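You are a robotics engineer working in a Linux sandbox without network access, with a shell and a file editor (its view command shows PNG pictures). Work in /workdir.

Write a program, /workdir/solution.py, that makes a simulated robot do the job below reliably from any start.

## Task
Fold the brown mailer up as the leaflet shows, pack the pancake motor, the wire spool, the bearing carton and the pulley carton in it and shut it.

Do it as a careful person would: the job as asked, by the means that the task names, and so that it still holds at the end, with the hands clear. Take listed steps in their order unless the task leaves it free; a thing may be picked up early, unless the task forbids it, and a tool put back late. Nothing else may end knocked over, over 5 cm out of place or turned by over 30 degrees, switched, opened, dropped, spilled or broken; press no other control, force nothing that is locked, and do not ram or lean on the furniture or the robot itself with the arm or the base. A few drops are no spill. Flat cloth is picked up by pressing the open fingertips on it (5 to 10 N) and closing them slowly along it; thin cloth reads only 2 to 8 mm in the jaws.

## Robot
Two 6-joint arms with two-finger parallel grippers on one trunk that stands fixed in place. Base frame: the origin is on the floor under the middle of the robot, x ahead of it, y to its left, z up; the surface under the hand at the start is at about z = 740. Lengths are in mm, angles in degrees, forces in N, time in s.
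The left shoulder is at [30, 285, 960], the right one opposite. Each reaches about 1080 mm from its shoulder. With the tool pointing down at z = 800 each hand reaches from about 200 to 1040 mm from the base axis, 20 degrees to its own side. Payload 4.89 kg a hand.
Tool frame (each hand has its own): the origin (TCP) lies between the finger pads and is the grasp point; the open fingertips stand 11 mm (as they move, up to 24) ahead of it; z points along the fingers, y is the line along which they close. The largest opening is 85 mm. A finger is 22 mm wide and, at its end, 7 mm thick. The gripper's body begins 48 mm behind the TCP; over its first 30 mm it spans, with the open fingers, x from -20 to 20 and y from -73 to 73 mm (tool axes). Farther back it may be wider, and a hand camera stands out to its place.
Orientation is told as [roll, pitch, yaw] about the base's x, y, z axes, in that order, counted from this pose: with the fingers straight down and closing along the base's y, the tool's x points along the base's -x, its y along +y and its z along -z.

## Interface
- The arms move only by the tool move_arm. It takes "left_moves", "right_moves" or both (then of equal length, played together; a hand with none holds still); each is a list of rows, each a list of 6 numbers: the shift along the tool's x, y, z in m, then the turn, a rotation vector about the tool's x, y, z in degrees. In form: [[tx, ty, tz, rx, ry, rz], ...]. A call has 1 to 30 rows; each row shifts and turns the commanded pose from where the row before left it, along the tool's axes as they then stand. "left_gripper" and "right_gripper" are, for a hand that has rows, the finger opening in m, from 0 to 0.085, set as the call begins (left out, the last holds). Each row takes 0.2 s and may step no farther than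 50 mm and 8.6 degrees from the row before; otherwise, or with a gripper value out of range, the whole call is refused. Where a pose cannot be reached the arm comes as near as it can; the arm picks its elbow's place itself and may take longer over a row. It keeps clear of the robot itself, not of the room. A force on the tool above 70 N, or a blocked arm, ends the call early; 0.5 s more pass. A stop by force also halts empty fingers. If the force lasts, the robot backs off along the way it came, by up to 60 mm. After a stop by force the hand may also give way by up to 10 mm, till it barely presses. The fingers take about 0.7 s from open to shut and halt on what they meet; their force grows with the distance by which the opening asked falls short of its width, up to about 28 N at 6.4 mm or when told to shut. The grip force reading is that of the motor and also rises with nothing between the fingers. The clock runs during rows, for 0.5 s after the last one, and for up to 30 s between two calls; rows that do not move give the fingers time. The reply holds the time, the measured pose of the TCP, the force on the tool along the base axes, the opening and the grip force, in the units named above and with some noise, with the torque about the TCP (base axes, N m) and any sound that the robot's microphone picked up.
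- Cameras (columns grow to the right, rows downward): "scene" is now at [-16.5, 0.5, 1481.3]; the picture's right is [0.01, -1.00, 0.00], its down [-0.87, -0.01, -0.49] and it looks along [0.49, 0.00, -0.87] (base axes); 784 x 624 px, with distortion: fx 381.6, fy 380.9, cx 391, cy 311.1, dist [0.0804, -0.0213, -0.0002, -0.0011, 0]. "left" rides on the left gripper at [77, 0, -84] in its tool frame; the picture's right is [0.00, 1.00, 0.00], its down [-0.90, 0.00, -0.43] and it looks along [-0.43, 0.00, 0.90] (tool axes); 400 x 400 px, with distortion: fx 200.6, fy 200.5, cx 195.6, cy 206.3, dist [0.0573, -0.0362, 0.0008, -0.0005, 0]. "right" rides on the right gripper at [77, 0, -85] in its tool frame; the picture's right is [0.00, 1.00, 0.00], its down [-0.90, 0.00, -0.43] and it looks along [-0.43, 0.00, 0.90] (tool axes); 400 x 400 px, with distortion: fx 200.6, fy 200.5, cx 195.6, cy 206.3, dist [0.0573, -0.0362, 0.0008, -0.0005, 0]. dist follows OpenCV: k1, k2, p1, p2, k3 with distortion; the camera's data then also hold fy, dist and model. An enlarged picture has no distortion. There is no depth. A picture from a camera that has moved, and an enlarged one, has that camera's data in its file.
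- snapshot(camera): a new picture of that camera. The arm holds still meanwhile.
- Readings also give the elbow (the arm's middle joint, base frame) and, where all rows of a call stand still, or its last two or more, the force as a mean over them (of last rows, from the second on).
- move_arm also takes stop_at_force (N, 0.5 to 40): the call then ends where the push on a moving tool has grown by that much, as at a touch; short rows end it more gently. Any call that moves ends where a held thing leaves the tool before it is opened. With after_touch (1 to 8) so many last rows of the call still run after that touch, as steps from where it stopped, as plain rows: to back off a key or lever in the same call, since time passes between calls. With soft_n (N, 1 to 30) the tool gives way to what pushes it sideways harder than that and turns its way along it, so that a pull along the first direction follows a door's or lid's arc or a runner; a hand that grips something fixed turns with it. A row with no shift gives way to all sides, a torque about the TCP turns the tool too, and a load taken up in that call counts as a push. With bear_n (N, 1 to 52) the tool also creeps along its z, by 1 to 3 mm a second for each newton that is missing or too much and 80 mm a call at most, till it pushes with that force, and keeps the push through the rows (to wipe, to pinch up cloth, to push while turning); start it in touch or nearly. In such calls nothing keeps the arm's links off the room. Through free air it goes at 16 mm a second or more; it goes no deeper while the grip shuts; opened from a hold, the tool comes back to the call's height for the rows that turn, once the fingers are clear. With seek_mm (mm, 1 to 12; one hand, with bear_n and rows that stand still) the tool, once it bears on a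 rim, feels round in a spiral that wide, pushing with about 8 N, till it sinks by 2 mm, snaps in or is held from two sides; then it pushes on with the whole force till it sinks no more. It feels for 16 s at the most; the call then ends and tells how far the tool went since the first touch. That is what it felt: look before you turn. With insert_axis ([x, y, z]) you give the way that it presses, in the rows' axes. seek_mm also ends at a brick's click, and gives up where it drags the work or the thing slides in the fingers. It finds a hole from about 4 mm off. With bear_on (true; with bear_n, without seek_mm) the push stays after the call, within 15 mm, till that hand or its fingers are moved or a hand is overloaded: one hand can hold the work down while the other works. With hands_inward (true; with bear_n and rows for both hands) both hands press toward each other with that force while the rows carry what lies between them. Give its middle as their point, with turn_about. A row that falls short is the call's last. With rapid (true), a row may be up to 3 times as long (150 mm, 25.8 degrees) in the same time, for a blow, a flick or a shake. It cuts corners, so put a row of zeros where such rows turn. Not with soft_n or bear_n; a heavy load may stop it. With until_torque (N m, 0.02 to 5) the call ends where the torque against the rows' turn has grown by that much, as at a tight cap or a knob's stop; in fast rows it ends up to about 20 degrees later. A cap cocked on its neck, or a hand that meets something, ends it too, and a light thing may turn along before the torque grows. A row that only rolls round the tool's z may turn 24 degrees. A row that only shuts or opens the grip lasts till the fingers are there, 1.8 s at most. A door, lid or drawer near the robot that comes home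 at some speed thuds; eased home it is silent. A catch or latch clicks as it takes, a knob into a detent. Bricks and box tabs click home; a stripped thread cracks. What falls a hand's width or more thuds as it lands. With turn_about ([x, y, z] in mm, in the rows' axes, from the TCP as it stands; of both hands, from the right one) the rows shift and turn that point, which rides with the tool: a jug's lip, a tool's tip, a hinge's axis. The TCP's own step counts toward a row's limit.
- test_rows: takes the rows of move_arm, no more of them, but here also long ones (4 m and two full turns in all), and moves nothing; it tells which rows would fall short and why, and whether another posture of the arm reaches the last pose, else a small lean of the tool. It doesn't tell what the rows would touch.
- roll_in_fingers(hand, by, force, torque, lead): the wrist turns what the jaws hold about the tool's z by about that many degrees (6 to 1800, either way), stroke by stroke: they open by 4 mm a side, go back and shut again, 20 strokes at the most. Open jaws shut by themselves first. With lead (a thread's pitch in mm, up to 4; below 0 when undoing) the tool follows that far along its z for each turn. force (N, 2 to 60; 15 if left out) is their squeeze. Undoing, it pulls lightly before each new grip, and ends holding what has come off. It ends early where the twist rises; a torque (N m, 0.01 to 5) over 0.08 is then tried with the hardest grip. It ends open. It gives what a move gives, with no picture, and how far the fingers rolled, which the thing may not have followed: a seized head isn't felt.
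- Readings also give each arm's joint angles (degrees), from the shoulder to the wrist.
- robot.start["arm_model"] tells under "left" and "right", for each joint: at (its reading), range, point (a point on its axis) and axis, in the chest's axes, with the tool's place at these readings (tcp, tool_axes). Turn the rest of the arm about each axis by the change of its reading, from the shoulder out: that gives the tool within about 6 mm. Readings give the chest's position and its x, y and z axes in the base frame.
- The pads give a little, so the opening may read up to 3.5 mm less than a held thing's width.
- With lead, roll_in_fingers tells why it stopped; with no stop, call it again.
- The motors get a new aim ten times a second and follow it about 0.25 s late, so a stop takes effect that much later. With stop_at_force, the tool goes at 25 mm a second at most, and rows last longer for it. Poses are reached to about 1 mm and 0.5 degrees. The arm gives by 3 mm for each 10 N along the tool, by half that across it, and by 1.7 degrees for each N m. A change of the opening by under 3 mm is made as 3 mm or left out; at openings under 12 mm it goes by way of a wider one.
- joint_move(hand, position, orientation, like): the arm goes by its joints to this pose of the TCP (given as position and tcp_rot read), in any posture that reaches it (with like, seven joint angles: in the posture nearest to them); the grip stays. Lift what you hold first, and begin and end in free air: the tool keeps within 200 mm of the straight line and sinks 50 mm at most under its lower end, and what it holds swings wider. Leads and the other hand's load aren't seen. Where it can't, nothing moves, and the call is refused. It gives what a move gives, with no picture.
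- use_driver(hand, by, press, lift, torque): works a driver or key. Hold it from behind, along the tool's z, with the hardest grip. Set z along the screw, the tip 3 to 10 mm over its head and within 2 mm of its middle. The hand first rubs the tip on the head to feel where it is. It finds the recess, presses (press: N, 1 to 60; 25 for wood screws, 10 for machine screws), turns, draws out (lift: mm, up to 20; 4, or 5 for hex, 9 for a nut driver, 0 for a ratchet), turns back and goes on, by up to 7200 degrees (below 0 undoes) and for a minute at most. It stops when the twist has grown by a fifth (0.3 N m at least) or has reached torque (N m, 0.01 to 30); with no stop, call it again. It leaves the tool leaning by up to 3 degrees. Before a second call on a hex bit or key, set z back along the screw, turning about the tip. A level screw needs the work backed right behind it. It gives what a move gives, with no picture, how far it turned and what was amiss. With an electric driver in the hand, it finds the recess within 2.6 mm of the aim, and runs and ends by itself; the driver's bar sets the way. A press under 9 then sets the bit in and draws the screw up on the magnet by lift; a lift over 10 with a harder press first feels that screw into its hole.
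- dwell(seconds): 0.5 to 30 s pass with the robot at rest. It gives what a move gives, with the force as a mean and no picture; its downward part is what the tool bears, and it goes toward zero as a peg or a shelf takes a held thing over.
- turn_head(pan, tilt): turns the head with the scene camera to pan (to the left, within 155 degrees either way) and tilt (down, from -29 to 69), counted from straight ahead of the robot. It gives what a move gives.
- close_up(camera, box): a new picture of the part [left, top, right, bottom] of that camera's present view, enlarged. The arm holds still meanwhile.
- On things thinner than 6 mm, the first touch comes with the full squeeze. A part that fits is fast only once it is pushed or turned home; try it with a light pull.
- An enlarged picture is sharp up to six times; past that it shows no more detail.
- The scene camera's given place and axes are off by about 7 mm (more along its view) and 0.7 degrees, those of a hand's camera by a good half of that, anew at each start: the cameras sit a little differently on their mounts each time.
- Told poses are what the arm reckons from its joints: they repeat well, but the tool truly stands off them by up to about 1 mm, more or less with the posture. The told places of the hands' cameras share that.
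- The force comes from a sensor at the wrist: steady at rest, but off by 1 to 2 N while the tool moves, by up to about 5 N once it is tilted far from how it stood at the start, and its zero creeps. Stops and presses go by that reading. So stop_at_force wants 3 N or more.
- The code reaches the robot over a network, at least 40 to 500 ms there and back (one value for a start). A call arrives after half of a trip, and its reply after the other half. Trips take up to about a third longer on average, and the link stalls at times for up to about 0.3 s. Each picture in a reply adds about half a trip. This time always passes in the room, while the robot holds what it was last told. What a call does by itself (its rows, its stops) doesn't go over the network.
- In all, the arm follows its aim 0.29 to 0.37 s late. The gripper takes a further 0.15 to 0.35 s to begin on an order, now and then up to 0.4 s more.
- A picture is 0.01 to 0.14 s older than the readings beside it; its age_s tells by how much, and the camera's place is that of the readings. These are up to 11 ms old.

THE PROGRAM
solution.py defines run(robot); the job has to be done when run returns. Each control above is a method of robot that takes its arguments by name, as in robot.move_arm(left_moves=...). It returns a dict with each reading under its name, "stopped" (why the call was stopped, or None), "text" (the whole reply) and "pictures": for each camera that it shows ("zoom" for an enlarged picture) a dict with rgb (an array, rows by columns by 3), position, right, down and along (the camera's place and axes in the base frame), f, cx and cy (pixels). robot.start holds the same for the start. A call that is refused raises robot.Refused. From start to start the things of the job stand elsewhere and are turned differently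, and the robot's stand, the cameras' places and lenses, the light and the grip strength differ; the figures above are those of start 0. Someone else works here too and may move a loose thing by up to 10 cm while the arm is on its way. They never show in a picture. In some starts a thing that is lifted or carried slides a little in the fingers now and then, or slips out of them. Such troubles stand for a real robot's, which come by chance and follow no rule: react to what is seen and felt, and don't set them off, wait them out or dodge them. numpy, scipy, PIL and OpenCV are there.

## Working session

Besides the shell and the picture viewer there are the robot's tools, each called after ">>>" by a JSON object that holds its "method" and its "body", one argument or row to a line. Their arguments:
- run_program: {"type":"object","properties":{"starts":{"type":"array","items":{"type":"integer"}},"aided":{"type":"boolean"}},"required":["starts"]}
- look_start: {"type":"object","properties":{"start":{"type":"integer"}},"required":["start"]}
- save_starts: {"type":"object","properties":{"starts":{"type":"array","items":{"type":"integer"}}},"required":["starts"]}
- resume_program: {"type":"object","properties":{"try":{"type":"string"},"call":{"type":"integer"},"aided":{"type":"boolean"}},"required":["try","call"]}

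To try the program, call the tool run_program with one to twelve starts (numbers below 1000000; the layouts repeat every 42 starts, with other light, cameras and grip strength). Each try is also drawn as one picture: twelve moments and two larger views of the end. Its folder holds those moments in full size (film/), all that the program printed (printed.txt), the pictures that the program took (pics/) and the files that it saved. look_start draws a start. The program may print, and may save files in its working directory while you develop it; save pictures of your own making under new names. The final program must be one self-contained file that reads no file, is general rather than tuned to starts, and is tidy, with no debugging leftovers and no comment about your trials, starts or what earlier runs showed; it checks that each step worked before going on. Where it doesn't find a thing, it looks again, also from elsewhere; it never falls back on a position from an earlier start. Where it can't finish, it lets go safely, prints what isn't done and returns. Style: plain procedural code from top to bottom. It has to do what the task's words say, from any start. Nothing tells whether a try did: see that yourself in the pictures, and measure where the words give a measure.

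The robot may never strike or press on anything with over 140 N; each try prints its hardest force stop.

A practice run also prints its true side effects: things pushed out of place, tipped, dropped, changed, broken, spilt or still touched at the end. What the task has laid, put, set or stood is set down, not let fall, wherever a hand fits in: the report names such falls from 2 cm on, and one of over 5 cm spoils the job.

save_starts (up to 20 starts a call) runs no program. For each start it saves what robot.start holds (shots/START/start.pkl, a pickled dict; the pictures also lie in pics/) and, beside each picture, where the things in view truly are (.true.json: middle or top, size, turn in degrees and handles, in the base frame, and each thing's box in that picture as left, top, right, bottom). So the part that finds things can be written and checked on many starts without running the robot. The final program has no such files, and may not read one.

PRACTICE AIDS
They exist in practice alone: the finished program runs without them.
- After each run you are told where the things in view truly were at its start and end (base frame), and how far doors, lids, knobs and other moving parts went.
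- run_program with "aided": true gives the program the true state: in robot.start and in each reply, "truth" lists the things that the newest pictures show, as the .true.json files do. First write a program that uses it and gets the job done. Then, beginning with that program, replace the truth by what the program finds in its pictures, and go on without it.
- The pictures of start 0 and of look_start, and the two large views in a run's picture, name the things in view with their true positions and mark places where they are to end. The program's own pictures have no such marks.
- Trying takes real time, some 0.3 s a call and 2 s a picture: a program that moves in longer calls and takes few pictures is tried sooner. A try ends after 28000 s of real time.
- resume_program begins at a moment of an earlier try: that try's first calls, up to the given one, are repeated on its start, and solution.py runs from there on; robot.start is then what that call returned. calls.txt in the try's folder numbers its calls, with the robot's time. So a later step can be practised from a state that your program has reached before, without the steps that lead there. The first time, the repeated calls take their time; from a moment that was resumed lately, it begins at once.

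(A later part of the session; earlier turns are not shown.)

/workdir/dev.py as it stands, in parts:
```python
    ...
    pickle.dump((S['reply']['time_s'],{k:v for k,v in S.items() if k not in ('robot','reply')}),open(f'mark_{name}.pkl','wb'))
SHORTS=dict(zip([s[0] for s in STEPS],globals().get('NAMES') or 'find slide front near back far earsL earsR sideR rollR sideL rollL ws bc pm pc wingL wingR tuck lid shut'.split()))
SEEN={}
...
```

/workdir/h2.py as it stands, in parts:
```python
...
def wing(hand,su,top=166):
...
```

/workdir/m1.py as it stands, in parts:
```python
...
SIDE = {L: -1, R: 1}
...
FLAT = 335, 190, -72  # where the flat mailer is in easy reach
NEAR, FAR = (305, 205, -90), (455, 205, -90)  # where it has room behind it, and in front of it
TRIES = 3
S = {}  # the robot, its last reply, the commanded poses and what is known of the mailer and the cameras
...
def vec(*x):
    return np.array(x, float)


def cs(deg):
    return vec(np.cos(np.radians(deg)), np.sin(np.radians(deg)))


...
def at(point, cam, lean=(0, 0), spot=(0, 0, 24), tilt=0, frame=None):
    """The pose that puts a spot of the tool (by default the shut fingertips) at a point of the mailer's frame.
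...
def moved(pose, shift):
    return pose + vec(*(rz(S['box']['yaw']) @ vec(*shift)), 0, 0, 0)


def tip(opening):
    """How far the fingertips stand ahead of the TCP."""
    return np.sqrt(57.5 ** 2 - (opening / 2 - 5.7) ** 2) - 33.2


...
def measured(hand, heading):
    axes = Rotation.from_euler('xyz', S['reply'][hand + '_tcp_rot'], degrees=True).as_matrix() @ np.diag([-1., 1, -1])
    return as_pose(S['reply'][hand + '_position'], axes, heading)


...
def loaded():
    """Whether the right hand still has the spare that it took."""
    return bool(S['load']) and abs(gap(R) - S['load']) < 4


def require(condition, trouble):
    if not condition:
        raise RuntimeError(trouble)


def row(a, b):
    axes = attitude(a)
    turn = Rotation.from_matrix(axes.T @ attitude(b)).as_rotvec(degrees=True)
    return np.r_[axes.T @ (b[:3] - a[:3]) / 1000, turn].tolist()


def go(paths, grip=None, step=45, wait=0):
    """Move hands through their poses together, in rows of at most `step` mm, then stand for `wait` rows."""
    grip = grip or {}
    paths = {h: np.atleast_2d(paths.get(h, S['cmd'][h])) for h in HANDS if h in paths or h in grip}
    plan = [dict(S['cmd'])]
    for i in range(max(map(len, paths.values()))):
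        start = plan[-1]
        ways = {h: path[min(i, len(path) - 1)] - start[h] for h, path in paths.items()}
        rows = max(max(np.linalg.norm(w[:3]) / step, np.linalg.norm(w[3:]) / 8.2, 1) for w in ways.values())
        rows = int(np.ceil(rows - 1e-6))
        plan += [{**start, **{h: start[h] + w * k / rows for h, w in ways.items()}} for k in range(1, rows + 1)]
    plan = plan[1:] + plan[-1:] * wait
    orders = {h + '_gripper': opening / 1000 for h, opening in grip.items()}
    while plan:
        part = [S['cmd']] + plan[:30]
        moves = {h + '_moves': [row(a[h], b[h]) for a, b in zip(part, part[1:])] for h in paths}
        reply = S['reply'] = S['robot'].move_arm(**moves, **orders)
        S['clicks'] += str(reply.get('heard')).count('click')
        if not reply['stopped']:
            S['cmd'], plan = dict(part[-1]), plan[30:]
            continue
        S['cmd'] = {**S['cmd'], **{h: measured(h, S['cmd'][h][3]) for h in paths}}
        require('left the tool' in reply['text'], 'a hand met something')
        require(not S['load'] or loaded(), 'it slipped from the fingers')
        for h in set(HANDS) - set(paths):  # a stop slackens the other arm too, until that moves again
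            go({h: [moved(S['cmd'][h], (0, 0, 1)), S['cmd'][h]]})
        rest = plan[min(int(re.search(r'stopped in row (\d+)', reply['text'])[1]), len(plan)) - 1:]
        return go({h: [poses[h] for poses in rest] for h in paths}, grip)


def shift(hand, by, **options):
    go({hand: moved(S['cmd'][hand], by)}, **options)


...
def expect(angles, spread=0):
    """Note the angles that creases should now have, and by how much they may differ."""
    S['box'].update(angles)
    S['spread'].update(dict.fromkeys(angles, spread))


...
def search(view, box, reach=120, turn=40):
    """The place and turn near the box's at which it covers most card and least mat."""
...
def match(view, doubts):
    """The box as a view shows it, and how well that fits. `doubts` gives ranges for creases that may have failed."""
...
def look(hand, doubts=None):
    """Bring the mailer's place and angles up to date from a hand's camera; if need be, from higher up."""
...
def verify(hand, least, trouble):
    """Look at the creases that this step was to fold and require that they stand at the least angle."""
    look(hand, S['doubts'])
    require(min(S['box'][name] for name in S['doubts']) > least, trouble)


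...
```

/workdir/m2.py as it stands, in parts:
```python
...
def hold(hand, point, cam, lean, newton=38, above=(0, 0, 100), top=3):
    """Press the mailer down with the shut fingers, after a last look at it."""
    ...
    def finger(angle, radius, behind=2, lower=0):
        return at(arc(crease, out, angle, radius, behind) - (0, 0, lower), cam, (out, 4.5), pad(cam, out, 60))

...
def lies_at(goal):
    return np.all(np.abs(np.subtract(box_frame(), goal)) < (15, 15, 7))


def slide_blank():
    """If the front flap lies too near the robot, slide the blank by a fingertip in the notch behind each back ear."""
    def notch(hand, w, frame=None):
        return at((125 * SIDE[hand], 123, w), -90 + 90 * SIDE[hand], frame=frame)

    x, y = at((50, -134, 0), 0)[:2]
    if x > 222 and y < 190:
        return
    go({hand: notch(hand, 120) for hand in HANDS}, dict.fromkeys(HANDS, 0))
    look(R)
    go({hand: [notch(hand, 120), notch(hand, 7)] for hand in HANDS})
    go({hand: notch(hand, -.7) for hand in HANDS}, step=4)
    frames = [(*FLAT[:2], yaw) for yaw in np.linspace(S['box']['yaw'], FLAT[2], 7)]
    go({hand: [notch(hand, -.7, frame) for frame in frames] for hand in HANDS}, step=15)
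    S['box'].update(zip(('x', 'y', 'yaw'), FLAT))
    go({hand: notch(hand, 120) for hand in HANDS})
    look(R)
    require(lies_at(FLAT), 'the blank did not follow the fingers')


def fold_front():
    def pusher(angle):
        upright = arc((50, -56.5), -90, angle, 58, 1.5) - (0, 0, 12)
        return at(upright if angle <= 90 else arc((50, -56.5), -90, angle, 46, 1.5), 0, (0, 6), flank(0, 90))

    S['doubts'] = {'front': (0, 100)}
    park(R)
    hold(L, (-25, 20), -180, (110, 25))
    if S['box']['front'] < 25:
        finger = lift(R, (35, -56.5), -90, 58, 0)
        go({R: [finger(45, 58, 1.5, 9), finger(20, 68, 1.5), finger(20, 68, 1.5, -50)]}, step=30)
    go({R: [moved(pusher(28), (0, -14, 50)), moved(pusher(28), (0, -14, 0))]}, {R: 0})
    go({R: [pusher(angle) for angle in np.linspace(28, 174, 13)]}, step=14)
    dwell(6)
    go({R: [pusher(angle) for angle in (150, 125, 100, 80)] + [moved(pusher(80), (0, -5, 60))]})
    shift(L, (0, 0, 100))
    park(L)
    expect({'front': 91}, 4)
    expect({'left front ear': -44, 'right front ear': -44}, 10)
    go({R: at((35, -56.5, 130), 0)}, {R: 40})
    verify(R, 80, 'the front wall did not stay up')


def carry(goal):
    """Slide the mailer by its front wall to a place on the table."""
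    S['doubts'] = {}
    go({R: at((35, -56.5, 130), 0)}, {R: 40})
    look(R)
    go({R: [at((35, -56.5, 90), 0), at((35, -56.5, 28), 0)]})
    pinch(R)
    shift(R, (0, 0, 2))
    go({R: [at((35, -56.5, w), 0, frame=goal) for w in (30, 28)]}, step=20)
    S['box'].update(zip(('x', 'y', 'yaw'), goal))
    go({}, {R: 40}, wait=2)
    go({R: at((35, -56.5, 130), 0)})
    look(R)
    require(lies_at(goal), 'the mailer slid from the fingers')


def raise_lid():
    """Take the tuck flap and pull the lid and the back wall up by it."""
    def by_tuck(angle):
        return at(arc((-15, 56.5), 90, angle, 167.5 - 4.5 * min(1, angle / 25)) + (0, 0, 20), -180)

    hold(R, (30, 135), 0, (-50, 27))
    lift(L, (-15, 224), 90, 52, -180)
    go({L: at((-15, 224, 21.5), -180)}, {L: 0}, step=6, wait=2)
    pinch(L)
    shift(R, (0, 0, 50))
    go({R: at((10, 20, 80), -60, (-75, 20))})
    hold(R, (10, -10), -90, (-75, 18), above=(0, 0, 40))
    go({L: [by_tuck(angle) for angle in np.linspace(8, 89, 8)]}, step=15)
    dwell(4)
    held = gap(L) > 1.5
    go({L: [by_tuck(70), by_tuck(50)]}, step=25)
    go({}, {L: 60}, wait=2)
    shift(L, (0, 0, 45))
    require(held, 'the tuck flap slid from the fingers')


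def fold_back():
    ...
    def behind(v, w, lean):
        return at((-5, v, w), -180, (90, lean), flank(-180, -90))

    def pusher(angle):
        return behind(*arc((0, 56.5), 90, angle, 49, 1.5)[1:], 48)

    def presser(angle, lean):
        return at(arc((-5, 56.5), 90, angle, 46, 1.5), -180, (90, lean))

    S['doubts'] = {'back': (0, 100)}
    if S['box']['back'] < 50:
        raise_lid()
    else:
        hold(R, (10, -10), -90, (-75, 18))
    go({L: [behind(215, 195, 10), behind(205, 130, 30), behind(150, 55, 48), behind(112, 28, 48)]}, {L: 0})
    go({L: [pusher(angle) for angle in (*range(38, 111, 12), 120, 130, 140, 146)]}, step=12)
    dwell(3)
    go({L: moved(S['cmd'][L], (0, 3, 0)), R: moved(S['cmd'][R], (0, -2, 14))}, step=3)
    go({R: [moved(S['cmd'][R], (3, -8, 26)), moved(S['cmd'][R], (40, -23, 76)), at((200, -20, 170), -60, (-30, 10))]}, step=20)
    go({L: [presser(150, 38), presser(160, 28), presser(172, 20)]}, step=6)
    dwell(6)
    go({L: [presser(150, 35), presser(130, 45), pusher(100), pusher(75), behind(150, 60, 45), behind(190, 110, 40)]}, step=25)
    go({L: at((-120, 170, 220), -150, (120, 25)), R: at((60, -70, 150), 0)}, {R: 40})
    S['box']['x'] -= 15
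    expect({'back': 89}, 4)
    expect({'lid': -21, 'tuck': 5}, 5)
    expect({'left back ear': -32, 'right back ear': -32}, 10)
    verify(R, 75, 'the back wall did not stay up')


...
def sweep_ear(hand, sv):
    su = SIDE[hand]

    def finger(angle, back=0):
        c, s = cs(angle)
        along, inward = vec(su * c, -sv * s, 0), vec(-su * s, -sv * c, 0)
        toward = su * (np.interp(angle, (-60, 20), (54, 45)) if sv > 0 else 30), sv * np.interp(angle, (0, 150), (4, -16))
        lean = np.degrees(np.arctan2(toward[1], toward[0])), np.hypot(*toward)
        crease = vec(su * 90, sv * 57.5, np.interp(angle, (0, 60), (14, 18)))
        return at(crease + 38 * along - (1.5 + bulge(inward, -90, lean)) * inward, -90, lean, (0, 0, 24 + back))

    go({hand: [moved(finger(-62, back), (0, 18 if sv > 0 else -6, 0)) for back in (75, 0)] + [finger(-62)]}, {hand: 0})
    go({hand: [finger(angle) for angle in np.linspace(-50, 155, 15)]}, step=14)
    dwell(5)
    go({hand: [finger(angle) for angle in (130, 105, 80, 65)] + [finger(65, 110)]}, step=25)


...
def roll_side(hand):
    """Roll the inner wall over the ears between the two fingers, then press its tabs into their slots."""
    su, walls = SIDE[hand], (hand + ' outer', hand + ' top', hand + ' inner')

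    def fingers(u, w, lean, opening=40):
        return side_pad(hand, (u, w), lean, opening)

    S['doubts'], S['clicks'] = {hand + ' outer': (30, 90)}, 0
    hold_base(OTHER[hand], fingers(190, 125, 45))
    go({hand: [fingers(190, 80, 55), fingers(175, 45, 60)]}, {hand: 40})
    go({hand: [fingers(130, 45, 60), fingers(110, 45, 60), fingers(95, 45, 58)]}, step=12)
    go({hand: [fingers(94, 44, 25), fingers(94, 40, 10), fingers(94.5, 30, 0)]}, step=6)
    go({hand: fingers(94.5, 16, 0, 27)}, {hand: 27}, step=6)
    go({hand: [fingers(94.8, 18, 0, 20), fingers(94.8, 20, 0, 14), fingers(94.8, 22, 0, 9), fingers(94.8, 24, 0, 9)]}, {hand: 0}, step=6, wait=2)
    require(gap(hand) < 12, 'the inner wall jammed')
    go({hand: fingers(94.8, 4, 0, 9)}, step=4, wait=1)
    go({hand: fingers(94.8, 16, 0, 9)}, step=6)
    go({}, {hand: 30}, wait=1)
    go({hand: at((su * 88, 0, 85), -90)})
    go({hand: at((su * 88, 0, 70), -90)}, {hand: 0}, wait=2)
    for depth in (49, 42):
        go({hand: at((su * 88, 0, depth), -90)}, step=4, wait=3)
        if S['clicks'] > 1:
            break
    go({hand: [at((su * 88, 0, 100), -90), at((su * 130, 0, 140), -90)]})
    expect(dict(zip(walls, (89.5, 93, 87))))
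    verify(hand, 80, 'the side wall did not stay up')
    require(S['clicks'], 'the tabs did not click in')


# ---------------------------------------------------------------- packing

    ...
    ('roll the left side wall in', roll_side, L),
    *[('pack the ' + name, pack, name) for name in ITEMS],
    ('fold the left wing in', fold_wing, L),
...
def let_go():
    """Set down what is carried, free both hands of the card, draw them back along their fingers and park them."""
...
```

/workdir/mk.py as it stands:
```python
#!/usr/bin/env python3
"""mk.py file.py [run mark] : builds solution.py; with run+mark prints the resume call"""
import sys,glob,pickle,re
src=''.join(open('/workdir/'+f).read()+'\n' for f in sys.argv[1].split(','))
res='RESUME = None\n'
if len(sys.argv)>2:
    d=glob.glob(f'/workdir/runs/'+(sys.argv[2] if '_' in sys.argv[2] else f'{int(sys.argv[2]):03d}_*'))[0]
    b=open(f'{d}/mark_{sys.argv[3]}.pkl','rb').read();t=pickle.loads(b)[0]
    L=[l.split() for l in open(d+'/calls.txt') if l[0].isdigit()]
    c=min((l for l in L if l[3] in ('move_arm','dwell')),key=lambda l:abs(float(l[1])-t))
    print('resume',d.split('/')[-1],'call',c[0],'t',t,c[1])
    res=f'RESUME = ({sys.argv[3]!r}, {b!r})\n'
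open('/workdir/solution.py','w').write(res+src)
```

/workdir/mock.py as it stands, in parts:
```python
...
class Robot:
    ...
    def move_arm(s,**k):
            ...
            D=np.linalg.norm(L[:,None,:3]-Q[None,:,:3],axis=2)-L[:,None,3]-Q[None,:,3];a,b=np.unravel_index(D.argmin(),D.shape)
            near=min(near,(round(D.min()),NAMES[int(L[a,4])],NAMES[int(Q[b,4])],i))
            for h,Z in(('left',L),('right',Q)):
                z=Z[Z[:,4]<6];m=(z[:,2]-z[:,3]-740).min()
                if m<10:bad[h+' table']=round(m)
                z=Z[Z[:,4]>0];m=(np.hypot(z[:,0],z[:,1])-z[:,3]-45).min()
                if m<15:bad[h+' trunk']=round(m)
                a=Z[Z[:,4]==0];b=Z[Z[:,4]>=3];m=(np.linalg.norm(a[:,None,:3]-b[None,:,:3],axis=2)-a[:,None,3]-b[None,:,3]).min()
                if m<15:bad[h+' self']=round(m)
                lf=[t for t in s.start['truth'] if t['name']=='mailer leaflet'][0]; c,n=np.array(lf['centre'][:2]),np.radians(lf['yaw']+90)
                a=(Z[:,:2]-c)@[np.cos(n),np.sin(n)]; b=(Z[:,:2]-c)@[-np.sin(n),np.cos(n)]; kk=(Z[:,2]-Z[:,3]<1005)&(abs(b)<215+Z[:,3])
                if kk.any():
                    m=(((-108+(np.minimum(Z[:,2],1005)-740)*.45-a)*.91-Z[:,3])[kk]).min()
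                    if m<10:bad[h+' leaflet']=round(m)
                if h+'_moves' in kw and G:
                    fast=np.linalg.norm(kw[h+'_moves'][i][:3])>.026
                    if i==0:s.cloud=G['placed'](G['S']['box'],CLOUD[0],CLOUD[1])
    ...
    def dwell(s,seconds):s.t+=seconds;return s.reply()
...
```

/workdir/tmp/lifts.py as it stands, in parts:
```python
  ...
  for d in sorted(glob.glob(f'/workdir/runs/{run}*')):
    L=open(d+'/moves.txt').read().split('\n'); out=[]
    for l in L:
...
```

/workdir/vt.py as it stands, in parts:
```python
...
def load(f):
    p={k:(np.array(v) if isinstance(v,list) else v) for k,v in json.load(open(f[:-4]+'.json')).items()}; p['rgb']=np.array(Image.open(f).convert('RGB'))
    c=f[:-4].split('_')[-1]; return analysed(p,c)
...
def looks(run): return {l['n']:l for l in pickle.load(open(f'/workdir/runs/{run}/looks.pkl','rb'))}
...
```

```bash
cd /workdir && cat > tmp/errs.py <<'E'
import sys,glob,pickle,numpy as np,collections
np.set_printoptions(suppress=True, precision=1, linewidth=200)
D=collections.OrderedDict()
for run in sys.argv[1:]:
  for d in sorted(glob.glob(f'/workdir/runs/{run}*')):
    cnt=collections.Counter()
    try: ls=pickle.load(open(d+'/looks.pkl','rb'))
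    except Exception: continue
    for l in ls:
        cnt[l['step']]+=1; m=l['truth'].get('brown mailer')
        if not m: D.setdefault((l['step'],cnt[l['step']]),[]).append(f"q{l['q']:.2f}"); continue
        e=np.array([l['box'][k] for k in('x','y','yaw')])-(*m['centre'][:2],m['yaw'])
        D.setdefault((l['step'],cnt[l['step']]),[]).append(f"q{l['q']:.2f} {e[0]:.1f},{e[1]:.1f},{e[2]:.1f}")
for k,v in D.items():
    if k[0]!='see' and k[1]<4: print(k[0],k[1],' | '.join(v))
E
python3 tmp/errs.py 036 033
```

```text
front 1 q0.96 1.4,0.5,-0.0 | q0.95 2.1,1.0,-0.4 | q0.94 2.5,0.8,-0.0 | q0.94 1.4,1.7,-0.3 | q0.94 1.0,0.5,0.0 | q0.95 2.5,0.1,-0.3 | q0.98 1.7,1.7,-0.1 | q0.97 -0.7,-0.6,0.3
front 2 q0.94 0.9,-0.2,-0.3 | q0.95 0.1,1.5,-0.3 | q0.96 0.6,0.0,-0.3 | q0.96 -0.5,0.3,-0.6 | q0.93 0.8,-0.3,-0.0 | q0.97 -0.1,0.7,-0.4 | q0.96 -0.2,1.1,-0.2 | q0.96 -0.9,-0.1,0.4
front 3 q0.94 0.6,0.2,-0.6 | q0.96 -0.0,0.5,0.4 | q0.96 0.7,-0.1,-0.6 | q0.95 -0.0,0.9,0.1 | q0.94 -0.1,0.3,-0.4 | q0.70 0.7,0.4,-0.2 | q0.83 5.3,1.2,-0.0 | q0.97 -1.2,1.0,0.1
near 1 q0.93 -27.0,-11.0,-26.0 | q0.95 -39.0,34.0,-21.0 | q0.95 -29.0,7.0,-15.0 | q0.95 -21.0,2.0,-12.0 | q0.95 -27.0,-11.0,-26.0 | q0.91 -56.0,26.0,22.0 | q0.97 -82.0,16.0,-16.0
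near 2 q0.94 -0.1,-0.5,-0.3 | q0.94 -0.8,1.0,0.2 | q0.88 0.3,-0.2,-0.3 | q0.88 -0.6,1.2,-0.3 | q0.87 -0.4,0.3,0.1 | q0.88 -0.3,-0.0,-0.3 | q0.92 -0.5,0.4,0.1
back 1 q0.98 0.2,0.5,-0.2 | q0.95 0.5,0.3,0.2 | q0.95 0.9,0.4,-0.2 | q0.94 -0.1,1.4,-0.3 | q0.98 0.6,1.0,0.0 | q0.95 0.4,0.2,-0.2 | q0.97 0.3,-1.4,0.3
back 2 q1.00 -14.0,0.7,-0.1 | q0.99 -12.7,0.9,0.2 | q0.98 -12.5,-0.4,-0.0 | q1.00 -12.5,0.5,-0.1 | q0.98 -13.8,-0.0,0.2 | q0.98 2.8,0.2,-0.2 | q0.99 -0.8,-1.5,0.2
back 3 q0.94 1.0,-0.1,-0.3 | q0.95 0.6,1.4,0.4 | q0.96 0.7,0.2,0.2 | q0.90 0.1,0.6,0.1 | q0.94 1.0,-0.2,0.3 | q0.98 0.9,0.7,0.3 | q0.71 -15.5,-0.8,0.3
far 1 q0.94 163.0,-3.0,0.0 | q0.96 170.0,-1.0,0.0 | q0.88 167.0,-2.0,0.0 | q0.80 205.0,-1.0,0.0 | q0.96 161.0,-1.0,0.0 | q0.93 164.0,0.0,0.0 | q0.76 196.0,-4.0,-4.0
far 2 q0.95 -0.5,0.2,-0.2 | q0.96 0.1,1.7,0.3 | q0.96 0.5,-0.0,-0.2 | q0.88 0.1,0.8,-0.4 | q0.97 0.6,0.0,-0.0 | q0.96 1.2,-0.1,-0.2 | q0.97 -0.5,0.6,0.1
earsL 1 q0.95 -0.1,1.2,-0.2 | q0.95 0.0,1.0,0.3 | q0.92 0.8,-0.1,-0.3 | q0.83 -0.1,0.8,-0.2 | q0.95 0.6,1.0,-0.0 | q0.96 0.7,0.9,-0.2 | q0.91 -0.5,0.3,0.2
earsL 2 q0.89 -1.7,1.1,-0.6 | q0.85 -1.5,2.5,-0.6 | q0.85 -1.3,1.6,-1.0 | q0.96 -0.3,0.8,-0.3 | q0.94 -1.8,1.5,-0.6 | q0.85 -1.2,2.2,-1.0 | q0.89 -3.0,0.6,-0.4
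earsR 1 q0.97 0.8,0.2,0.1 | q0.97 1.6,1.2,0.3 | q0.97 1.9,-0.1,0.1 | q0.97 0.3,0.1,0.0 | q0.96 2.1,0.3,0.0 | q0.97 -1.7,-0.9,-0.1
earsR 2 q0.87 0.6,-0.3,0.2 | q0.94 -0.7,0.2,0.6 | q0.72 -0.9,-1.3,0.4 | q0.94 0.1,-0.9,0.2 | q0.79 -0.1,-0.4,0.3 | q0.94 -1.1,-1.0,0.1
sideR 1 q0.90 0.1,-0.4,-0.2 | q0.91 0.7,1.1,0.4 | q0.88 -0.3,-0.3,-0.2 | q0.93 0.3,-0.7,-0.1 | q0.85 -0.0,-0.3,-0.5 | q0.84 -0.7,0.5,0.2
rollR 1 q0.95 1.0,-0.3,-0.9 | q0.75 0.3,-5.3,0.4 | q0.67 -0.0,-3.8,-0.2 | q0.97 0.9,-0.3,-0.5 | q0.22 -27.6,-29.1,-1.4 | q0.78 -0.6,-7.1,-0.2
sideL 1 q0.91 0.6,0.1,-0.5
sideL 2 q0.91 0.3,0.4,-0.3
sideL 3 q0.90 0.8,0.1,-0.2
slide 1 q0.94 39.0,82.0,26.0 | q0.94 -25.0,11.0,41.0 | q0.95 0.4,0.7,-0.3
slide 2 q0.93 0.8,0.7,-0.1 | q0.96 0.8,-0.1,-0.1 | q0.94 26.0,-20.0,23.0
slide 3 q0.95 -1.0,33.0,4.0 | q0.94 -13.0,-14.0,13.0 | q0.93 0.4,1.2,-0.5
rollR 2 q0.88 1.5,0.8,0.1 | q0.88 1.3,0.2,0.0 | q0.86 0.6,-0.7,-0.2 | q0.29 -28.8,-7.3,1.0 | q0.88 -2.3,-1.0,-0.5
rollR 3 q0.78 0.1,-5.0,0.5 | q0.70 0.1,-2.9,0.0 | q0.84 0.6,-1.9,-0.3 | q0.23 -22.1,20.9,16.7 | q0.94 -1.3,-1.1,0.1
earsL 3 q0.96 0.0,0.9,-0.3
```

```bash
cd /workdir && python3 - <<'E'
s=open('m1.py').read()
def rep(a,b):
    global s
    assert s.count(a)==1,(s.count(a),a); s=s.replace(a,b)
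i=s.index("    orders = {h + '_gripper'"); j=s.index("def shift(")
s=s[:i]+'''    part, rest = [S['cmd']] + plan[:30], plan[30:]
    moves = {h + '_moves': [row(a[h], b[h]) for a, b in zip(part, part[1:])] for h in paths}
    reply = S['reply'] = S['robot'].move_arm(**moves, **{h + '_gripper': opening / 1000 for h, opening in grip.items()})
    S['clicks'] += str(reply.get('heard')).count('click')
    S['cmd'] = dict(part[-1])
    for h in paths:
        if reply['stopped'] or h + ' hand out of reach' in reply['text']:
            S['cmd'][h] = measured(h, part[len(part) // 2][h][3])
    if reply['stopped']:
        require('left the tool' in reply['text'], 'a hand met something')
        require(not S['load'] or loaded(), 'it slipped from the fingers')
        for h in set(HANDS) - set(paths):  # a stop slackens the other arm too, until that moves again
            go({h: [moved(S['cmd'][h], (0, 0, 1)), S['cmd'][h]]})
        rest = plan[min(int(re.search(r'stopped in row (\\d+)', reply['text'])[1]), len(plan)) - 1:]
    if rest:
        go({h: [poses[h] for poses in rest] for h in paths}, grip)


'''+s[j:]
open('m1.py','w').write(s)
s=open('m2.py').read()
i=s.index("def slide_blank"); j=s.index("def fold_front")
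s=s[:i]+'''def slide_blank():
    """If the front flap lies too near the robot, slide the blank with open fingers astride each wing."""
    def astride(hand, w, frame=None):
        return at((125 * SIDE[hand], 170, w), -90 + 90 * SIDE[hand], spot=(0, 0, tip(84)), frame=frame)

    x, y = at((50, -134, 0), 0)[:2]
    if x > 222 and y < 190:
        return
    go({hand: astride(hand, 110) for hand in HANDS}, dict.fromkeys(HANDS, 84))
    look(R)
    go({hand: [astride(hand, 110), astride(hand, 7)] for hand in HANDS})
    go({hand: astride(hand, 0) for hand in HANDS}, step=4)
    frames = [(*FLAT[:2], yaw) for yaw in np.linspace(S['box']['yaw'], FLAT[2], 7)]
    go({hand: [astride(hand, 0, frame) for frame in frames] for hand in HANDS}, step=12)
    S['box'].update(zip(('x', 'y', 'yaw'), FLAT))
    go({hand: astride(hand, 110) for hand in HANDS})
    look(R)
    require(lies_at(FLAT), 'the blank did not follow the fingers')


'''+s[j:]
i=s.index("    def presser(angle, lean):"); j=s.index("    S['doubts'] = {'back': (0, 100)}")
s=s[:i]+s[j:]
rep("""    hold(R, (10, -10), -90, (-75, 18), above=(0, 0, 40))""","""    hold(R, (10, -16), -90, (-75, 18), above=(0, 0, 40))""")
rep("""        hold(R, (10, -10), -90, (-75, 18))""","""        hold(R, (10, -16), -90, (-75, 18))""")
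i=s.index("    go({L: [pusher(angle) for angle in (*range(38"); j=s.index("    expect({'back': 89}, 4)")
s=s[:i]+'''    go({L: [pusher(angle) for angle in range(38, 147, 12)]}, step=12)
    go({L: [pusher(angle) for angle in (156, 166, 177)]}, step=5)
    dwell(6)
    go({L: [pusher(angle) for angle in (150, 125, 100, 75)] + [behind(150, 60, 45), behind(200, 100, 40)]}, step=25)
    shift(R, (0, -10, 100))
    go({L: at((-140, 190, 220), -150, (120, 25)), R: at((60, -70, 150), 0)}, {R: 40})
'''+s[j:]
rep("""    expect({'back': 89}, 4)
    expect({'lid': -21, 'tuck': 5}, 5)
    expect({'left back ear': -32, 'right back ear': -32}, 10)
    verify(R, 75,""","""    expect({'back': 92}, 4)
    expect({'lid': -34, 'tuck': 8}, 6)
    expect({'left back ear': -42, 'right back ear': -42}, 10)
    verify(R, 84,""")
rep("np.interp(angle, (0, 60), (14, 18))","np.interp(angle, (0, 80, 155), (14, 23, 13)) if raised else 13")
rep("    def finger(angle, back=0):\n        c, s = cs(angle)\n        along, inward = vec(su * c, -sv * s, 0)","    def finger(angle, back=0, raised=False):\n        c, s = cs(angle)\n        along, inward = vec(su * c, -sv * s, 0)")
rep("[finger(angle) for angle in np.linspace(-50, 155, 15)]","[finger(angle, raised=True) for angle in np.linspace(-50, 155, 15)]")
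rep("""np.interp(angle, (-60, 20), (54, 45)) if sv > 0 else 30)""","""np.interp(angle, (-60, 20), (54, 45) if sv > 0 else (42, 30)))""")
i=s.index("    go({hand: fingers(94.8, 4, 0, 9)}"); j=s.index("# ---------------------------------------------------------------- packing")
s=s[:i]+'''    go({hand: fingers(94.8, 8, 0, 9)}, step=4)
    go({}, {hand: 30}, wait=1)
    go({hand: [at((su * 88, 0, 100), -90), at((su * 130, 0, 140), -90)]})
    verify(hand, 80, 'the tabs missed their slots')
    go({hand: at((su * 88, 0, 70), -90)}, {hand: 0}, wait=2)
    for depth in (49, 42):
        go({hand: at((su * 88, 0, depth), -90)}, step=4, wait=3)
        if S['clicks'] > 1:
            break
    go({hand: [at((su * 88, 0, 100), -90), at((su * 130, 0, 140), -90)]})
    require(S['clicks'], 'the tabs did not click in')
    expect(dict(zip(walls, (89.5, 93, 87))))


'''+s[j:]
rep("""    go({hand: fingers(94.5, 16, 0, 27)}, {hand: 27}, step=6)
""","""    expect(dict(zip(walls, (89.5, 60, 90))), 15)
    go({hand: fingers(94.5, 16, 0, 27)}, {hand: 27}, step=6)
""")
open('m2.py','w').write(s)
E
sed -i "s/if m<15:bad\[h+' self'\]/if m<35:bad[h+' self']/" mock.py
./mk.py m1.py,m2.py,dev.py; python3 mock.py 19 | cut -c1-150;  for n in 5 14 8 2; do echo "== $n"; python3 mock.py $n | grep -E "slide|front|total|Error|line" ; done
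```

```text
   MOCK back 622 {'arms': (12, 'finger', 'finger', 5)}
   MOCK back 625 {'arms': (7, 'upper', 'body', 2)}
   MOCK back 626 {'arms': (13, 'upper', 'body', 0)}
   MOCK far 578 {'right body~lid': -23, 'right body~tuck': -23}
   MOCK earsL 656 {'left self': 29, 'left finger~left front ear': -2}
   MOCK earsL 657 {'left self': 31}
   MOCK earsR 656 {'right finger~right front ear': -1}
   MOCK sideR 701 {'arms': (10, 'body', 'finger', 10)}
   MOCK sideL 701 {'arms': (10, 'finger', 'body', 10)}
   MOCK wingL 884 {'left finger~left wing': -2}
   MOCK wingL 892 {'right finger~tuck': 2}
   MOCK wingR 884 {'right finger~right wing': -3}
   MOCK tuck 900 {'left cam~left wing': -9}
   MOCK tuck 903 {'left cam~left wing': -2}
   MOCK shut 937 {'left body~tuck': 1}
   MOCK shut 939 {'left body~tuck': -4}
   MOCK shut 940 {'left finger~tuck': -14}
   MOCK shut 942 {'left body~tuck': -5}
   MOCK shut 944 {'left finger~lid': -11, 'left finger~tuck': -5}
The mailer is folded, packed and shut.
total time 564 calls 241
== 5
   MOCK earsL 656 {'left self': 29, 'left finger~left front ear': -2}
   MOCK earsR 656 {'right finger~right front ear': -2}
total time 560 calls 241
== 14
   MOCK earsL 656 {'left self': 29, 'left finger~left front ear': -1}
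   MOCK earsR 656 {'right finger~right front ear': -2}
total time 564 calls 241
== 8
   MOCK earsL 656 {'left self': 29, 'left finger~left front ear': -1}
   MOCK earsR 656 {'right finger~right front ear': -2}
total time 566 calls 241
== 2
   MOCK earsL 656 {'left self': 29, 'left finger~left front ear': -2}
   MOCK earsR 656 {'right finger~right front ear': -1}
total time 563 calls 241
```

```bash
cd /workdir && python3 - <<'E'
s=open('m1.py').read()
def rep(a,b):
    global s
    assert s.count(a)==1,(s.count(a),a); s=s.replace(a,b)
rep("(455, 205, -90)  # where it has room behind it, and in front of it","(472, 205, -90)  # where it has room behind it, and in front of it\nMIDDLE = 420, 170, -90  # where both hands reach its lid")
open('m1.py','w').write(s)
s=open('m2.py').read()
rep("""    shift(R, (0, -10, 100))
    go({L: at((-140, 190, 220), -150, (120, 25)), R: at((60, -70, 150), 0)}, {R: 40})
""","""    go({R: [moved(S['cmd'][R], (3, -8, 40)), moved(S['cmd'][R], (40, -20, 90)), at((120, -30, 150), -60, (-30, 10))]}, step=25)
    go({L: at((-140, 190, 220), -150, (120, 25)), R: at((60, -70, 150), 0)}, {R: 40})
""")
rep("(42, 30)","(36, 30)")
rep("(0, 18 if sv > 0 else -6, 0)","(0, 18 if sv > 0 else -8, 0)")
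rep("""    *[('pack the '""","""    ('bring the box within reach', carry, MIDDLE),
    *[('pack the '""")
rep("""    S['doubts'] = {}
    if S['holder']:
        shift(S['holder'][0], (0, 0, 120))
        S['holder'] = None
""","""    S['doubts'] = {}
""")
rep("""    S['doubts'] = {}
    go({R: at((35, -56.5, 130), 0)}, {R: 40})
""","""    S['doubts'] = {}
    if S['holder']:
        let_go()
    go({R: at((35, -56.5, 130), 0)}, {R: 40})
""")
open('m2.py','w').write(s)
s=open('dev.py').read()
rep("rollL ws","rollL mid ws")
open('dev.py','w').write(s)
E
sed -i "s/if m<35:bad\[h+' self'\]/if m<48:bad[h+' self']/" mock.py
./mk.py m1.py,m2.py,dev.py; python3 mock.py 19 | cut -c1-150; python3 mock.py 5 | grep -i leaflet
```

```text
   MOCK back 625 {'arms': (12, 'finger', 'finger', 5)}
   MOCK far 581 {'right body~lid': -8, 'right body~tuck': -39}
   MOCK earsL 659 {'left self': 38, 'left finger~left front ear': 2}
   MOCK earsL 660 {'left self': 45}
   MOCK sideR 704 {'arms': (10, 'body', 'finger', 10)}
   MOCK sideL 704 {'arms': (10, 'finger', 'body', 10)}
   MOCK wingL 884 {'left finger~left wing': -2}
   MOCK wingL 892 {'right finger~tuck': 2}
   MOCK wingR 884 {'right finger~right wing': -3}
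   MOCK tuck 900 {'left cam~left wing': -9}
   MOCK tuck 903 {'left cam~left wing': -2}
   MOCK shut 937 {'left body~tuck': 1}
   MOCK shut 939 {'left body~tuck': -4}
   MOCK shut 940 {'left finger~tuck': -15}
   MOCK shut 942 {'left body~tuck': -5}
   MOCK shut 944 {'left finger~lid': -11, 'left finger~tuck': -5}
The mailer is folded, packed and shut.
total time 578 calls 250
   MOCK earsL 659 {'left leaflet': 6}
   MOCK earsL 660 {'left leaflet': 7}
```

>>> {"method": "run_program", "body": {
  "starts": [19,14],
  "aided": true
}}

```text
start 19: the program ran to its end; ended at 470 s after 250 calls; force stops 0; side effects: none; picture: runs/037_start19/film.png
truly, at the start (base frame, mm): brown mailer middle [360.0, 179.0, 741.0], turned -113.0 degrees; pancake motor middle [395.0, -147.0, 764.0], turned -78.0 degrees; brown mailer inside top [363.0, 178.0, 743.0], turned -113.0 degrees; wire spool middle [411.0, -221.0, 758.0], turned -78.0 degrees; bearing carton middle [313.0, -164.0, 758.0], turned -78.0 degrees; pulley carton middle [328.0, -239.0, 759.0], turned -78.0 degrees; mailer leaflet middle [753.0, 180.0, 873.0], turned -99.0 degrees; brown mailer lid middle [515.0, 113.0, 741.0], turned to -0.0 degrees (shut 90.0, open 0.0); brown mailer tuck flap middle [589.0, 81.0, 741.0], turned to -0.0 degrees (shut 90.0, open 0.0); brown mailer left lid wing middle [557.0, 207.0, 741.0], turned to 0.0 degrees (shut 90.0, open 0.0); brown mailer back wall middle [438.0, 146.0, 741.0], turned to -0.0 degrees (shut 90.0, open 0.0); brown mailer right lid wing middle [476.0, 17.0, 741.0], turned to 0.0 degrees (shut 90.0, open 0.0); brown mailer left back ear middle [482.0, 252.0, 741.0], turned to 0.0 degrees (shut 90.0, open 0.0); brown mailer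 right back ear middle [392.0, 41.0, 741.0], turned to 0.0 degrees (shut 90.0, open 0.0); brown mailer left outer wall middle [408.0, 292.0, 741.0], turned to -0.0 degrees (shut 90.0, open 0.0); brown mailer left wall top middle [421.0, 322.0, 741.0], turned to 0.0 degrees (shut 90.0, open 0.0)
truly, at the end (base frame, mm): brown mailer middle [478.0, 205.0, 741.0], turned -90.0 degrees; pancake motor middle [395.0, -147.0, 764.0], turned -78.0 degrees; brown mailer inside top [482.0, 205.0, 743.0], turned -90.0 degrees; wire spool middle [411.0, -221.0, 758.0], turned -78.0 degrees; bearing carton middle [313.0, -164.0, 758.0], turned -78.0 degrees; pulley carton middle [328.0, -239.0, 759.0], turned -78.0 degrees; brown mailer left lid wing middle [572.0, 309.0, 843.0], turned to 1.2 degrees (shut 90.0, open 0.0); spares board middle [362.0, -193.0, 744.0], turned -78.0 degrees; brown mailer left inner wall middle [478.0, 392.0, 742.0], turned to -0.0 degrees (shut 90.0, open 0.0); brown mailer left wall top middle [478.0, 360.0, 742.0], turned to 0.1 degrees (shut 90.0, open 0.0); brown mailer left front ear middle [447.0, 294.0, 769.0], turned to 92.3 degrees (shut 90.0, open 0.0); brown mailer left back ear middle [511.0, 296.0, 770.0], turned to 89.6 degrees (shut 90.0, open 0.0); brown mailer left outer wall middle [478.0, 328.0, 742.0], turned to 0.3 degrees (shut 90.0, open 0.0); brown mailer right lid wing middle [572.0, 102.0, 843.0], turned to 1.3 degrees (shut 90.0, open 0.0); brown mailer right wall top middle [479.0, 115.0, 799.0], turned to 91.0 degrees (shut 90.0, open 0.0); brown mailer right front ear middle [447.0, 115.0, 769.0], turned to 89.5 degrees (shut 90.0, open 0.0)
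truly, parts that move: brown mailer lid turns from 90 (shut) to 0 (open) degrees: -0 at the start, -74.8 to 32.7 on the way, -38.1 at the end; brown mailer tuck flap turns from 90 (shut) to 0 (open) degrees: -0 at the start, -9.5 to 89.8 on the way, 10.3 at the end; brown mailer left lid wing turns from 90 (shut) to 0 (open) degrees: 0 at the start, 0 to 1.4 on the way, 1.2 at the end; brown mailer back wall turns from 90 (shut) to 0 (open) degrees: -0 at the start, -0 to 162.1 on the way, 88.1 at the end; brown mailer right lid wing turns from 90 (shut) to 0 (open) degrees: 0 at the start, 0 to 1.7 on the way, 1.3 at the end; brown mailer left back ear turns from 90 (shut) to 0 (open) degrees: 0 at the start, -78.8 to 152.8 on the way, 89.6 at the end; brown mailer right back ear turns from 90 (shut) to 0 (open) degrees: 0 at the start, -78.8 to 154.2 on the way, 89.5 at the end; brown mailer left outer wall turns from 90 (shut) to 0 (open) degrees: -0 at the start, -0 to 1 on the way, 0.3 at the end
Trying to bring the mailer within reach: the blank did not follow the fingers.
Trying to raise the left side wall: the finger missed the edge of the flap.
Trying to raise the left side wall: the finger missed the edge of the flap.
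Trying to raise the left side wall: the finger missed the edge of the flap.
Not done: raise the left side wall; roll the left side wall in; bring the box within reach; pack the wire spool; pack the bearing carton; pack the pancake motor; pack the pulley carton; fold the left wing in; fold the right wing in; fold the tuck flap; lower the lid; tuck the lid in.

start 14: the program ran to its end; ended at 550 s after 303 calls; force stops 1, the hardest at 70 N; side effects: none; picture: runs/037_start14/film.png
truly, at the start (base frame, mm): brown mailer middle [296.0, 108.0, 741.0], turned -98.0 degrees; pancake motor middle [406.0, -156.0, 764.0], turned -77.0 degrees; brown mailer inside top [300.0, 108.0, 743.0], turned -98.0 degrees; wire spool middle [423.0, -230.0, 758.0], turned -77.0 degrees; bearing carton middle [324.0, -175.0, 758.0], turned -77.0 degrees; pulley carton middle [341.0, -249.0, 759.0], turned -77.0 degrees; mailer leaflet middle [758.0, 194.0, 873.0], turned -100.0 degrees; brown mailer tuck flap middle [543.0, 72.0, 741.0], turned to -0.0 degrees (shut 90.0, open 0.0); brown mailer left lid wing middle [480.0, 186.0, 741.0], turned to 0.0 degrees (shut 90.0, open 0.0); brown mailer lid middle [464.0, 84.0, 741.0], turned to -0.0 degrees (shut 90.0, open 0.0); brown mailer right lid wing middle [450.0, -19.0, 741.0], turned to 0.0 degrees (shut 90.0, open 0.0); brown mailer left back ear middle [396.0, 210.0, 741.0], turned to 0.0 degrees (shut 90.0, open 0.0); brown mailer back wall middle [381.0, 96.0, 741.0], turned to -0.0 degrees (shut 90.0, open 0.0); brown mailer right back ear middle [363.0, -18.0, 741.0], turned to 0.0 degrees (shut 90.0, open 0.0); teal t-shirt middle [486.0, -746.0, 744.0], its own corners (two of the hem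, then the upper outer ends) [[213.0, -989.0, 742.0], [213.0, -491.0, 742.0], [478.0, -398.0, 743.0], [580.0, -1113.0, 745.0]], the middle of its top edge [397.0, -774.0, 746.0], 70% lying open; spares board middle [374.0, -203.0, 744.0], turned -77.0 degrees
truly, at the end (base frame, mm): brown mailer middle [422.0, 168.0, 741.0], turned -90.0 degrees; pancake motor middle [406.0, -156.0, 764.0], turned -77.0 degrees; brown mailer inside top [426.0, 168.0, 743.0], turned -90.0 degrees; wire spool middle [425.0, -219.0, 758.0], turned -78.0 degrees; bearing carton middle [324.0, -175.0, 758.0], turned -77.0 degrees; pulley carton middle [341.0, -249.0, 759.0], turned -77.0 degrees; brown mailer left lid wing middle [514.0, 272.0, 843.0], turned to 1.2 degrees (shut 90.0, open 0.0); brown mailer right lid wing middle [514.0, 65.0, 843.0], turned to 1.1 degrees (shut 90.0, open 0.0); brown mailer left wall top middle [422.0, 259.0, 799.0], turned to 93.6 degrees (shut 90.0, open 0.0); spares board middle [374.0, -203.0, 744.0], turned -77.0 degrees; brown mailer right wall top middle [422.0, 78.0, 799.0], turned to 92.3 degrees (shut 90.0, open 0.0); brown mailer left outer wall middle [422.0, 262.0, 771.0], turned to 89.5 degrees (shut 90.0, open 0.0); brown mailer left inner wall middle [422.0, 255.0, 771.0], turned to 85.7 degrees (shut 90.0, open 0.0); brown mailer right outer wall middle [422.0, 75.0, 771.0], turned to 89.5 degrees (shut 90.0, open 0.0); brown mailer right inner wall middle [422.0, 82.0, 771.0], turned to 87.0 degrees (shut 90.0, open 0.0); brown mailer tuck flap middle [561.0, 168.0, 907.0], turned to 9.0 degrees (shut 90.0, open 0.0)
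truly, parts that move: brown mailer tuck flap turns from 90 (shut) to 0 (open) degrees: -0 at the start, -11.7 to 89.5 on the way, 9 at the end; brown mailer left lid wing turns from 90 (shut) to 0 (open) degrees: 0 at the start, 0 to 1.5 on the way, 1.2 at the end; brown mailer lid turns from 90 (shut) to 0 (open) degrees: -0 at the start, -75.3 to 39.7 on the way, -38 at the end; brown mailer right lid wing turns from 90 (shut) to 0 (open) degrees: 0 at the start, 0 to 1.6 on the way, 1.1 at the end; brown mailer left back ear turns from 90 (shut) to 0 (open) degrees: 0 at the start, -78.8 to 149.9 on the way, 89.5 at the end; brown mailer back wall turns from 90 (shut) to 0 (open) degrees: -0 at the start, -0 to 162.1 on the way, 89.3 at the end; brown mailer right back ear turns from 90 (shut) to 0 (open) degrees: 0 at the start, -78.8 to 156 on the way, 89.5 at the end; brown mailer right outer wall turns from 90 (shut) to 0 (open) degrees: -0 at the start, -0 to 90.7 on the way, 89.5 at the end
Trying to bring the mailer within reach: the blank did not follow the fingers.
Trying to bring the mailer within reach: the blank did not follow the fingers.
Trying to roll the left side wall in: a hand met something.
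Trying to pack the wire spool: the fingers missed it.
Trying to pack the wire spool: the fingers missed it.
Trying to pack the wire spool: the fingers missed it.
Not done: pack the wire spool; pack the bearing carton; pack the pancake motor; pack the pulley carton; fold the left wing in; fold the right wing in; fold the tuck flap; lower the lid; tuck the lid in.
```

```bash
cd /workdir && cat > tmp/mv.py <<'E'
#!/usr/bin/env python3
"""mv.py RUN step hands keys [slice]"""
import re,sys,glob
d=glob.glob('/workdir/runs/'+sys.argv[1])[0]
L=[l for l in open(d+'/moves.txt') if len(l.split())>2 and re.fullmatch(sys.argv[2],l.split()[1])]
if len(sys.argv)>5: L=eval('L['+sys.argv[5]+']')
for l in L:
    t=' '.join(re.sub(r'\s+',' ',re.search(r'\|'+h+r'\[.*? o[\d.]+',l)[0]).replace('[ ','[') for h in sys.argv[3])
    its=re.findall(r'[A-Z][A-Z]\[[^\]]*\]y-?\d+t\d+',l)
    print(l.split()[0],t,' '.join(sorted(x for x in l.split() if re.match('('+sys.argv[4]+')=',x))),*[i for i in its if re.match(sys.argv[4],i)],l[l.find("['"):][:60].strip() if "['" in l else l[l.find('["'):][:60].strip() if '["' in l else '')
E
chmod +x tmp/mv.py; for s in 19 14; do sed -n '/== slide/,/== front/p' runs/037_start$s/log.txt | grep look | cut -c1-100; tmp/mv.py 037_start$s slide lr x 2:4; done; tmp/mv.py 037_start19 back l 'back|lid|LBE' -7:-2; tmp/mv.py 037_start19 sideL l 'LO|LT|LI' 4:14; grep -A3 "== sideL" runs/037_start19/log.txt | cut -c1-150 | head -4
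```

```text
  look#8 q0.92 d[ 0.5  0.  -0.1] err[ 1.2  0.3 -0.5]
  look#9 q0.94 d[ 20.5  27.9 -13.3] err[ 1.5 -0.1 -0.3]
  look#11 q0.91 d[-0.8 -0.9  0.2] err[ 0.7 -1.  -0.1]
33.9 |l[-124.8 169.6 1.2] F[0.1 0.5 -0.4] o85.1 |r[125. 169.8 0.9] F[-0.5 -0.2 0.8] o85.1  
39.0 |l[-205. 15.9 0.4] F[-0.3 1. 2.5] o81.8 |r[-18.1 182.7 0.5] F[1. 0.4 3.6] o81.8  
  look#8 q0.92 d[-0.3 -0.8 -0. ] err[ 0.4 -0.1 -0.2]
  look#9 q0.92 d[ -5.6 -36.6  -0.6] err[0.4 0.4 0.4]
  look#11 q0.93 d[-1.2  0.8  0.1] err[-0.8  1.2  0.5]
  look#12 q0.94 d[ 0.9 -0.7 -0. ] err[0.1 0.5 0.4]
  look#13 q0.92 d[ -6.  -23.9   4.1] err[1.  0.1 0.1]
  look#15 q0.93 d[-1.   0.9  0. ] err[0.  0.9 0.2]
31.7 |l[-124.6 169.9 1.4] F[-0.3 -0.1 0. ] o85.1 |r[124.7 170.3 0.7] F[-0.7 1.1 1.9] o85.1  
36.5 |l[-273. 123. 1.4] F[0.1 -0.1 0.1] o85.1 |r[-49.7 233.8 2.3] F[3.2 -0.7 7. ] o85.5  
183.8 |l[-5. 115.3 25. ] F[-0.7 2.6 -0.7] o0.0 back=46 lid=19 
186.9 |l[-5.2 24.1 32.2] F[-2.4 10.3 14. ] o0.0 LBE=-4 back=137 lid=-42 
189.0 |l[-5.2 13.9 16.4] F[-1. 5.9 51.3] o0.0 LBE=-79 back=162 lid=-75 
195.7 |l[-5.3 14. 16.4] F[-0.6 5.6 50.5] o0.0 LBE=-79 back=162 lid=-75 
198.8 |l[-4.9 204.1 97.2] F[-0.2 0.4 -1.6] o0.0 back=91 lid=-40 
373.8 |l[-213.7 1.6 124.6] F[0.9 -0.3 -0.4] o0.0  
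374.9 |l[-213.6 1.4 124.7] F[0.7 -0.1 -0.3] o0.0  
376.0 |l[-213.5 1.3 124.8] F[0.7 0. -0.4] o0.0  
378.7 |l[-195.3 1.3 107.9] F[-0.3 -0.3 0.1] o50.5  
380.2 |l[-196.1 1.9 22.7] F[-0.2 -0.1 0.4] o50.5  
381.7 |l[-194.2 1.8 15.7] F[0. -0.2 0.1] o50.5  
383.2 |l[-186.5 1.7 14.2] F[-0.4 0.2 -0.4] o50.5  
384.3 |l[-183.3 1.5 14.7] F[-0.3 0.4 -0.4] o50.5  
385.4 |l[-181.1 2.4 14.4] F[-0.3 0.1 -0.1] o50.5  
386.5 |l[-178.4 2.3 14.9] F[-0.3 -0.6 0.2] o50.5  
== sideL 364
  look#28 q0.89 d[-0.7  0.6  0.1] err[ 0.3  0.6 -0.4] front=90/89 back=88/88 lid=-38/-38 tuck=8
  FAIL the finger missed the edge of the flap ['raise_side:698', 'meet_edge:492']
== let 389
```

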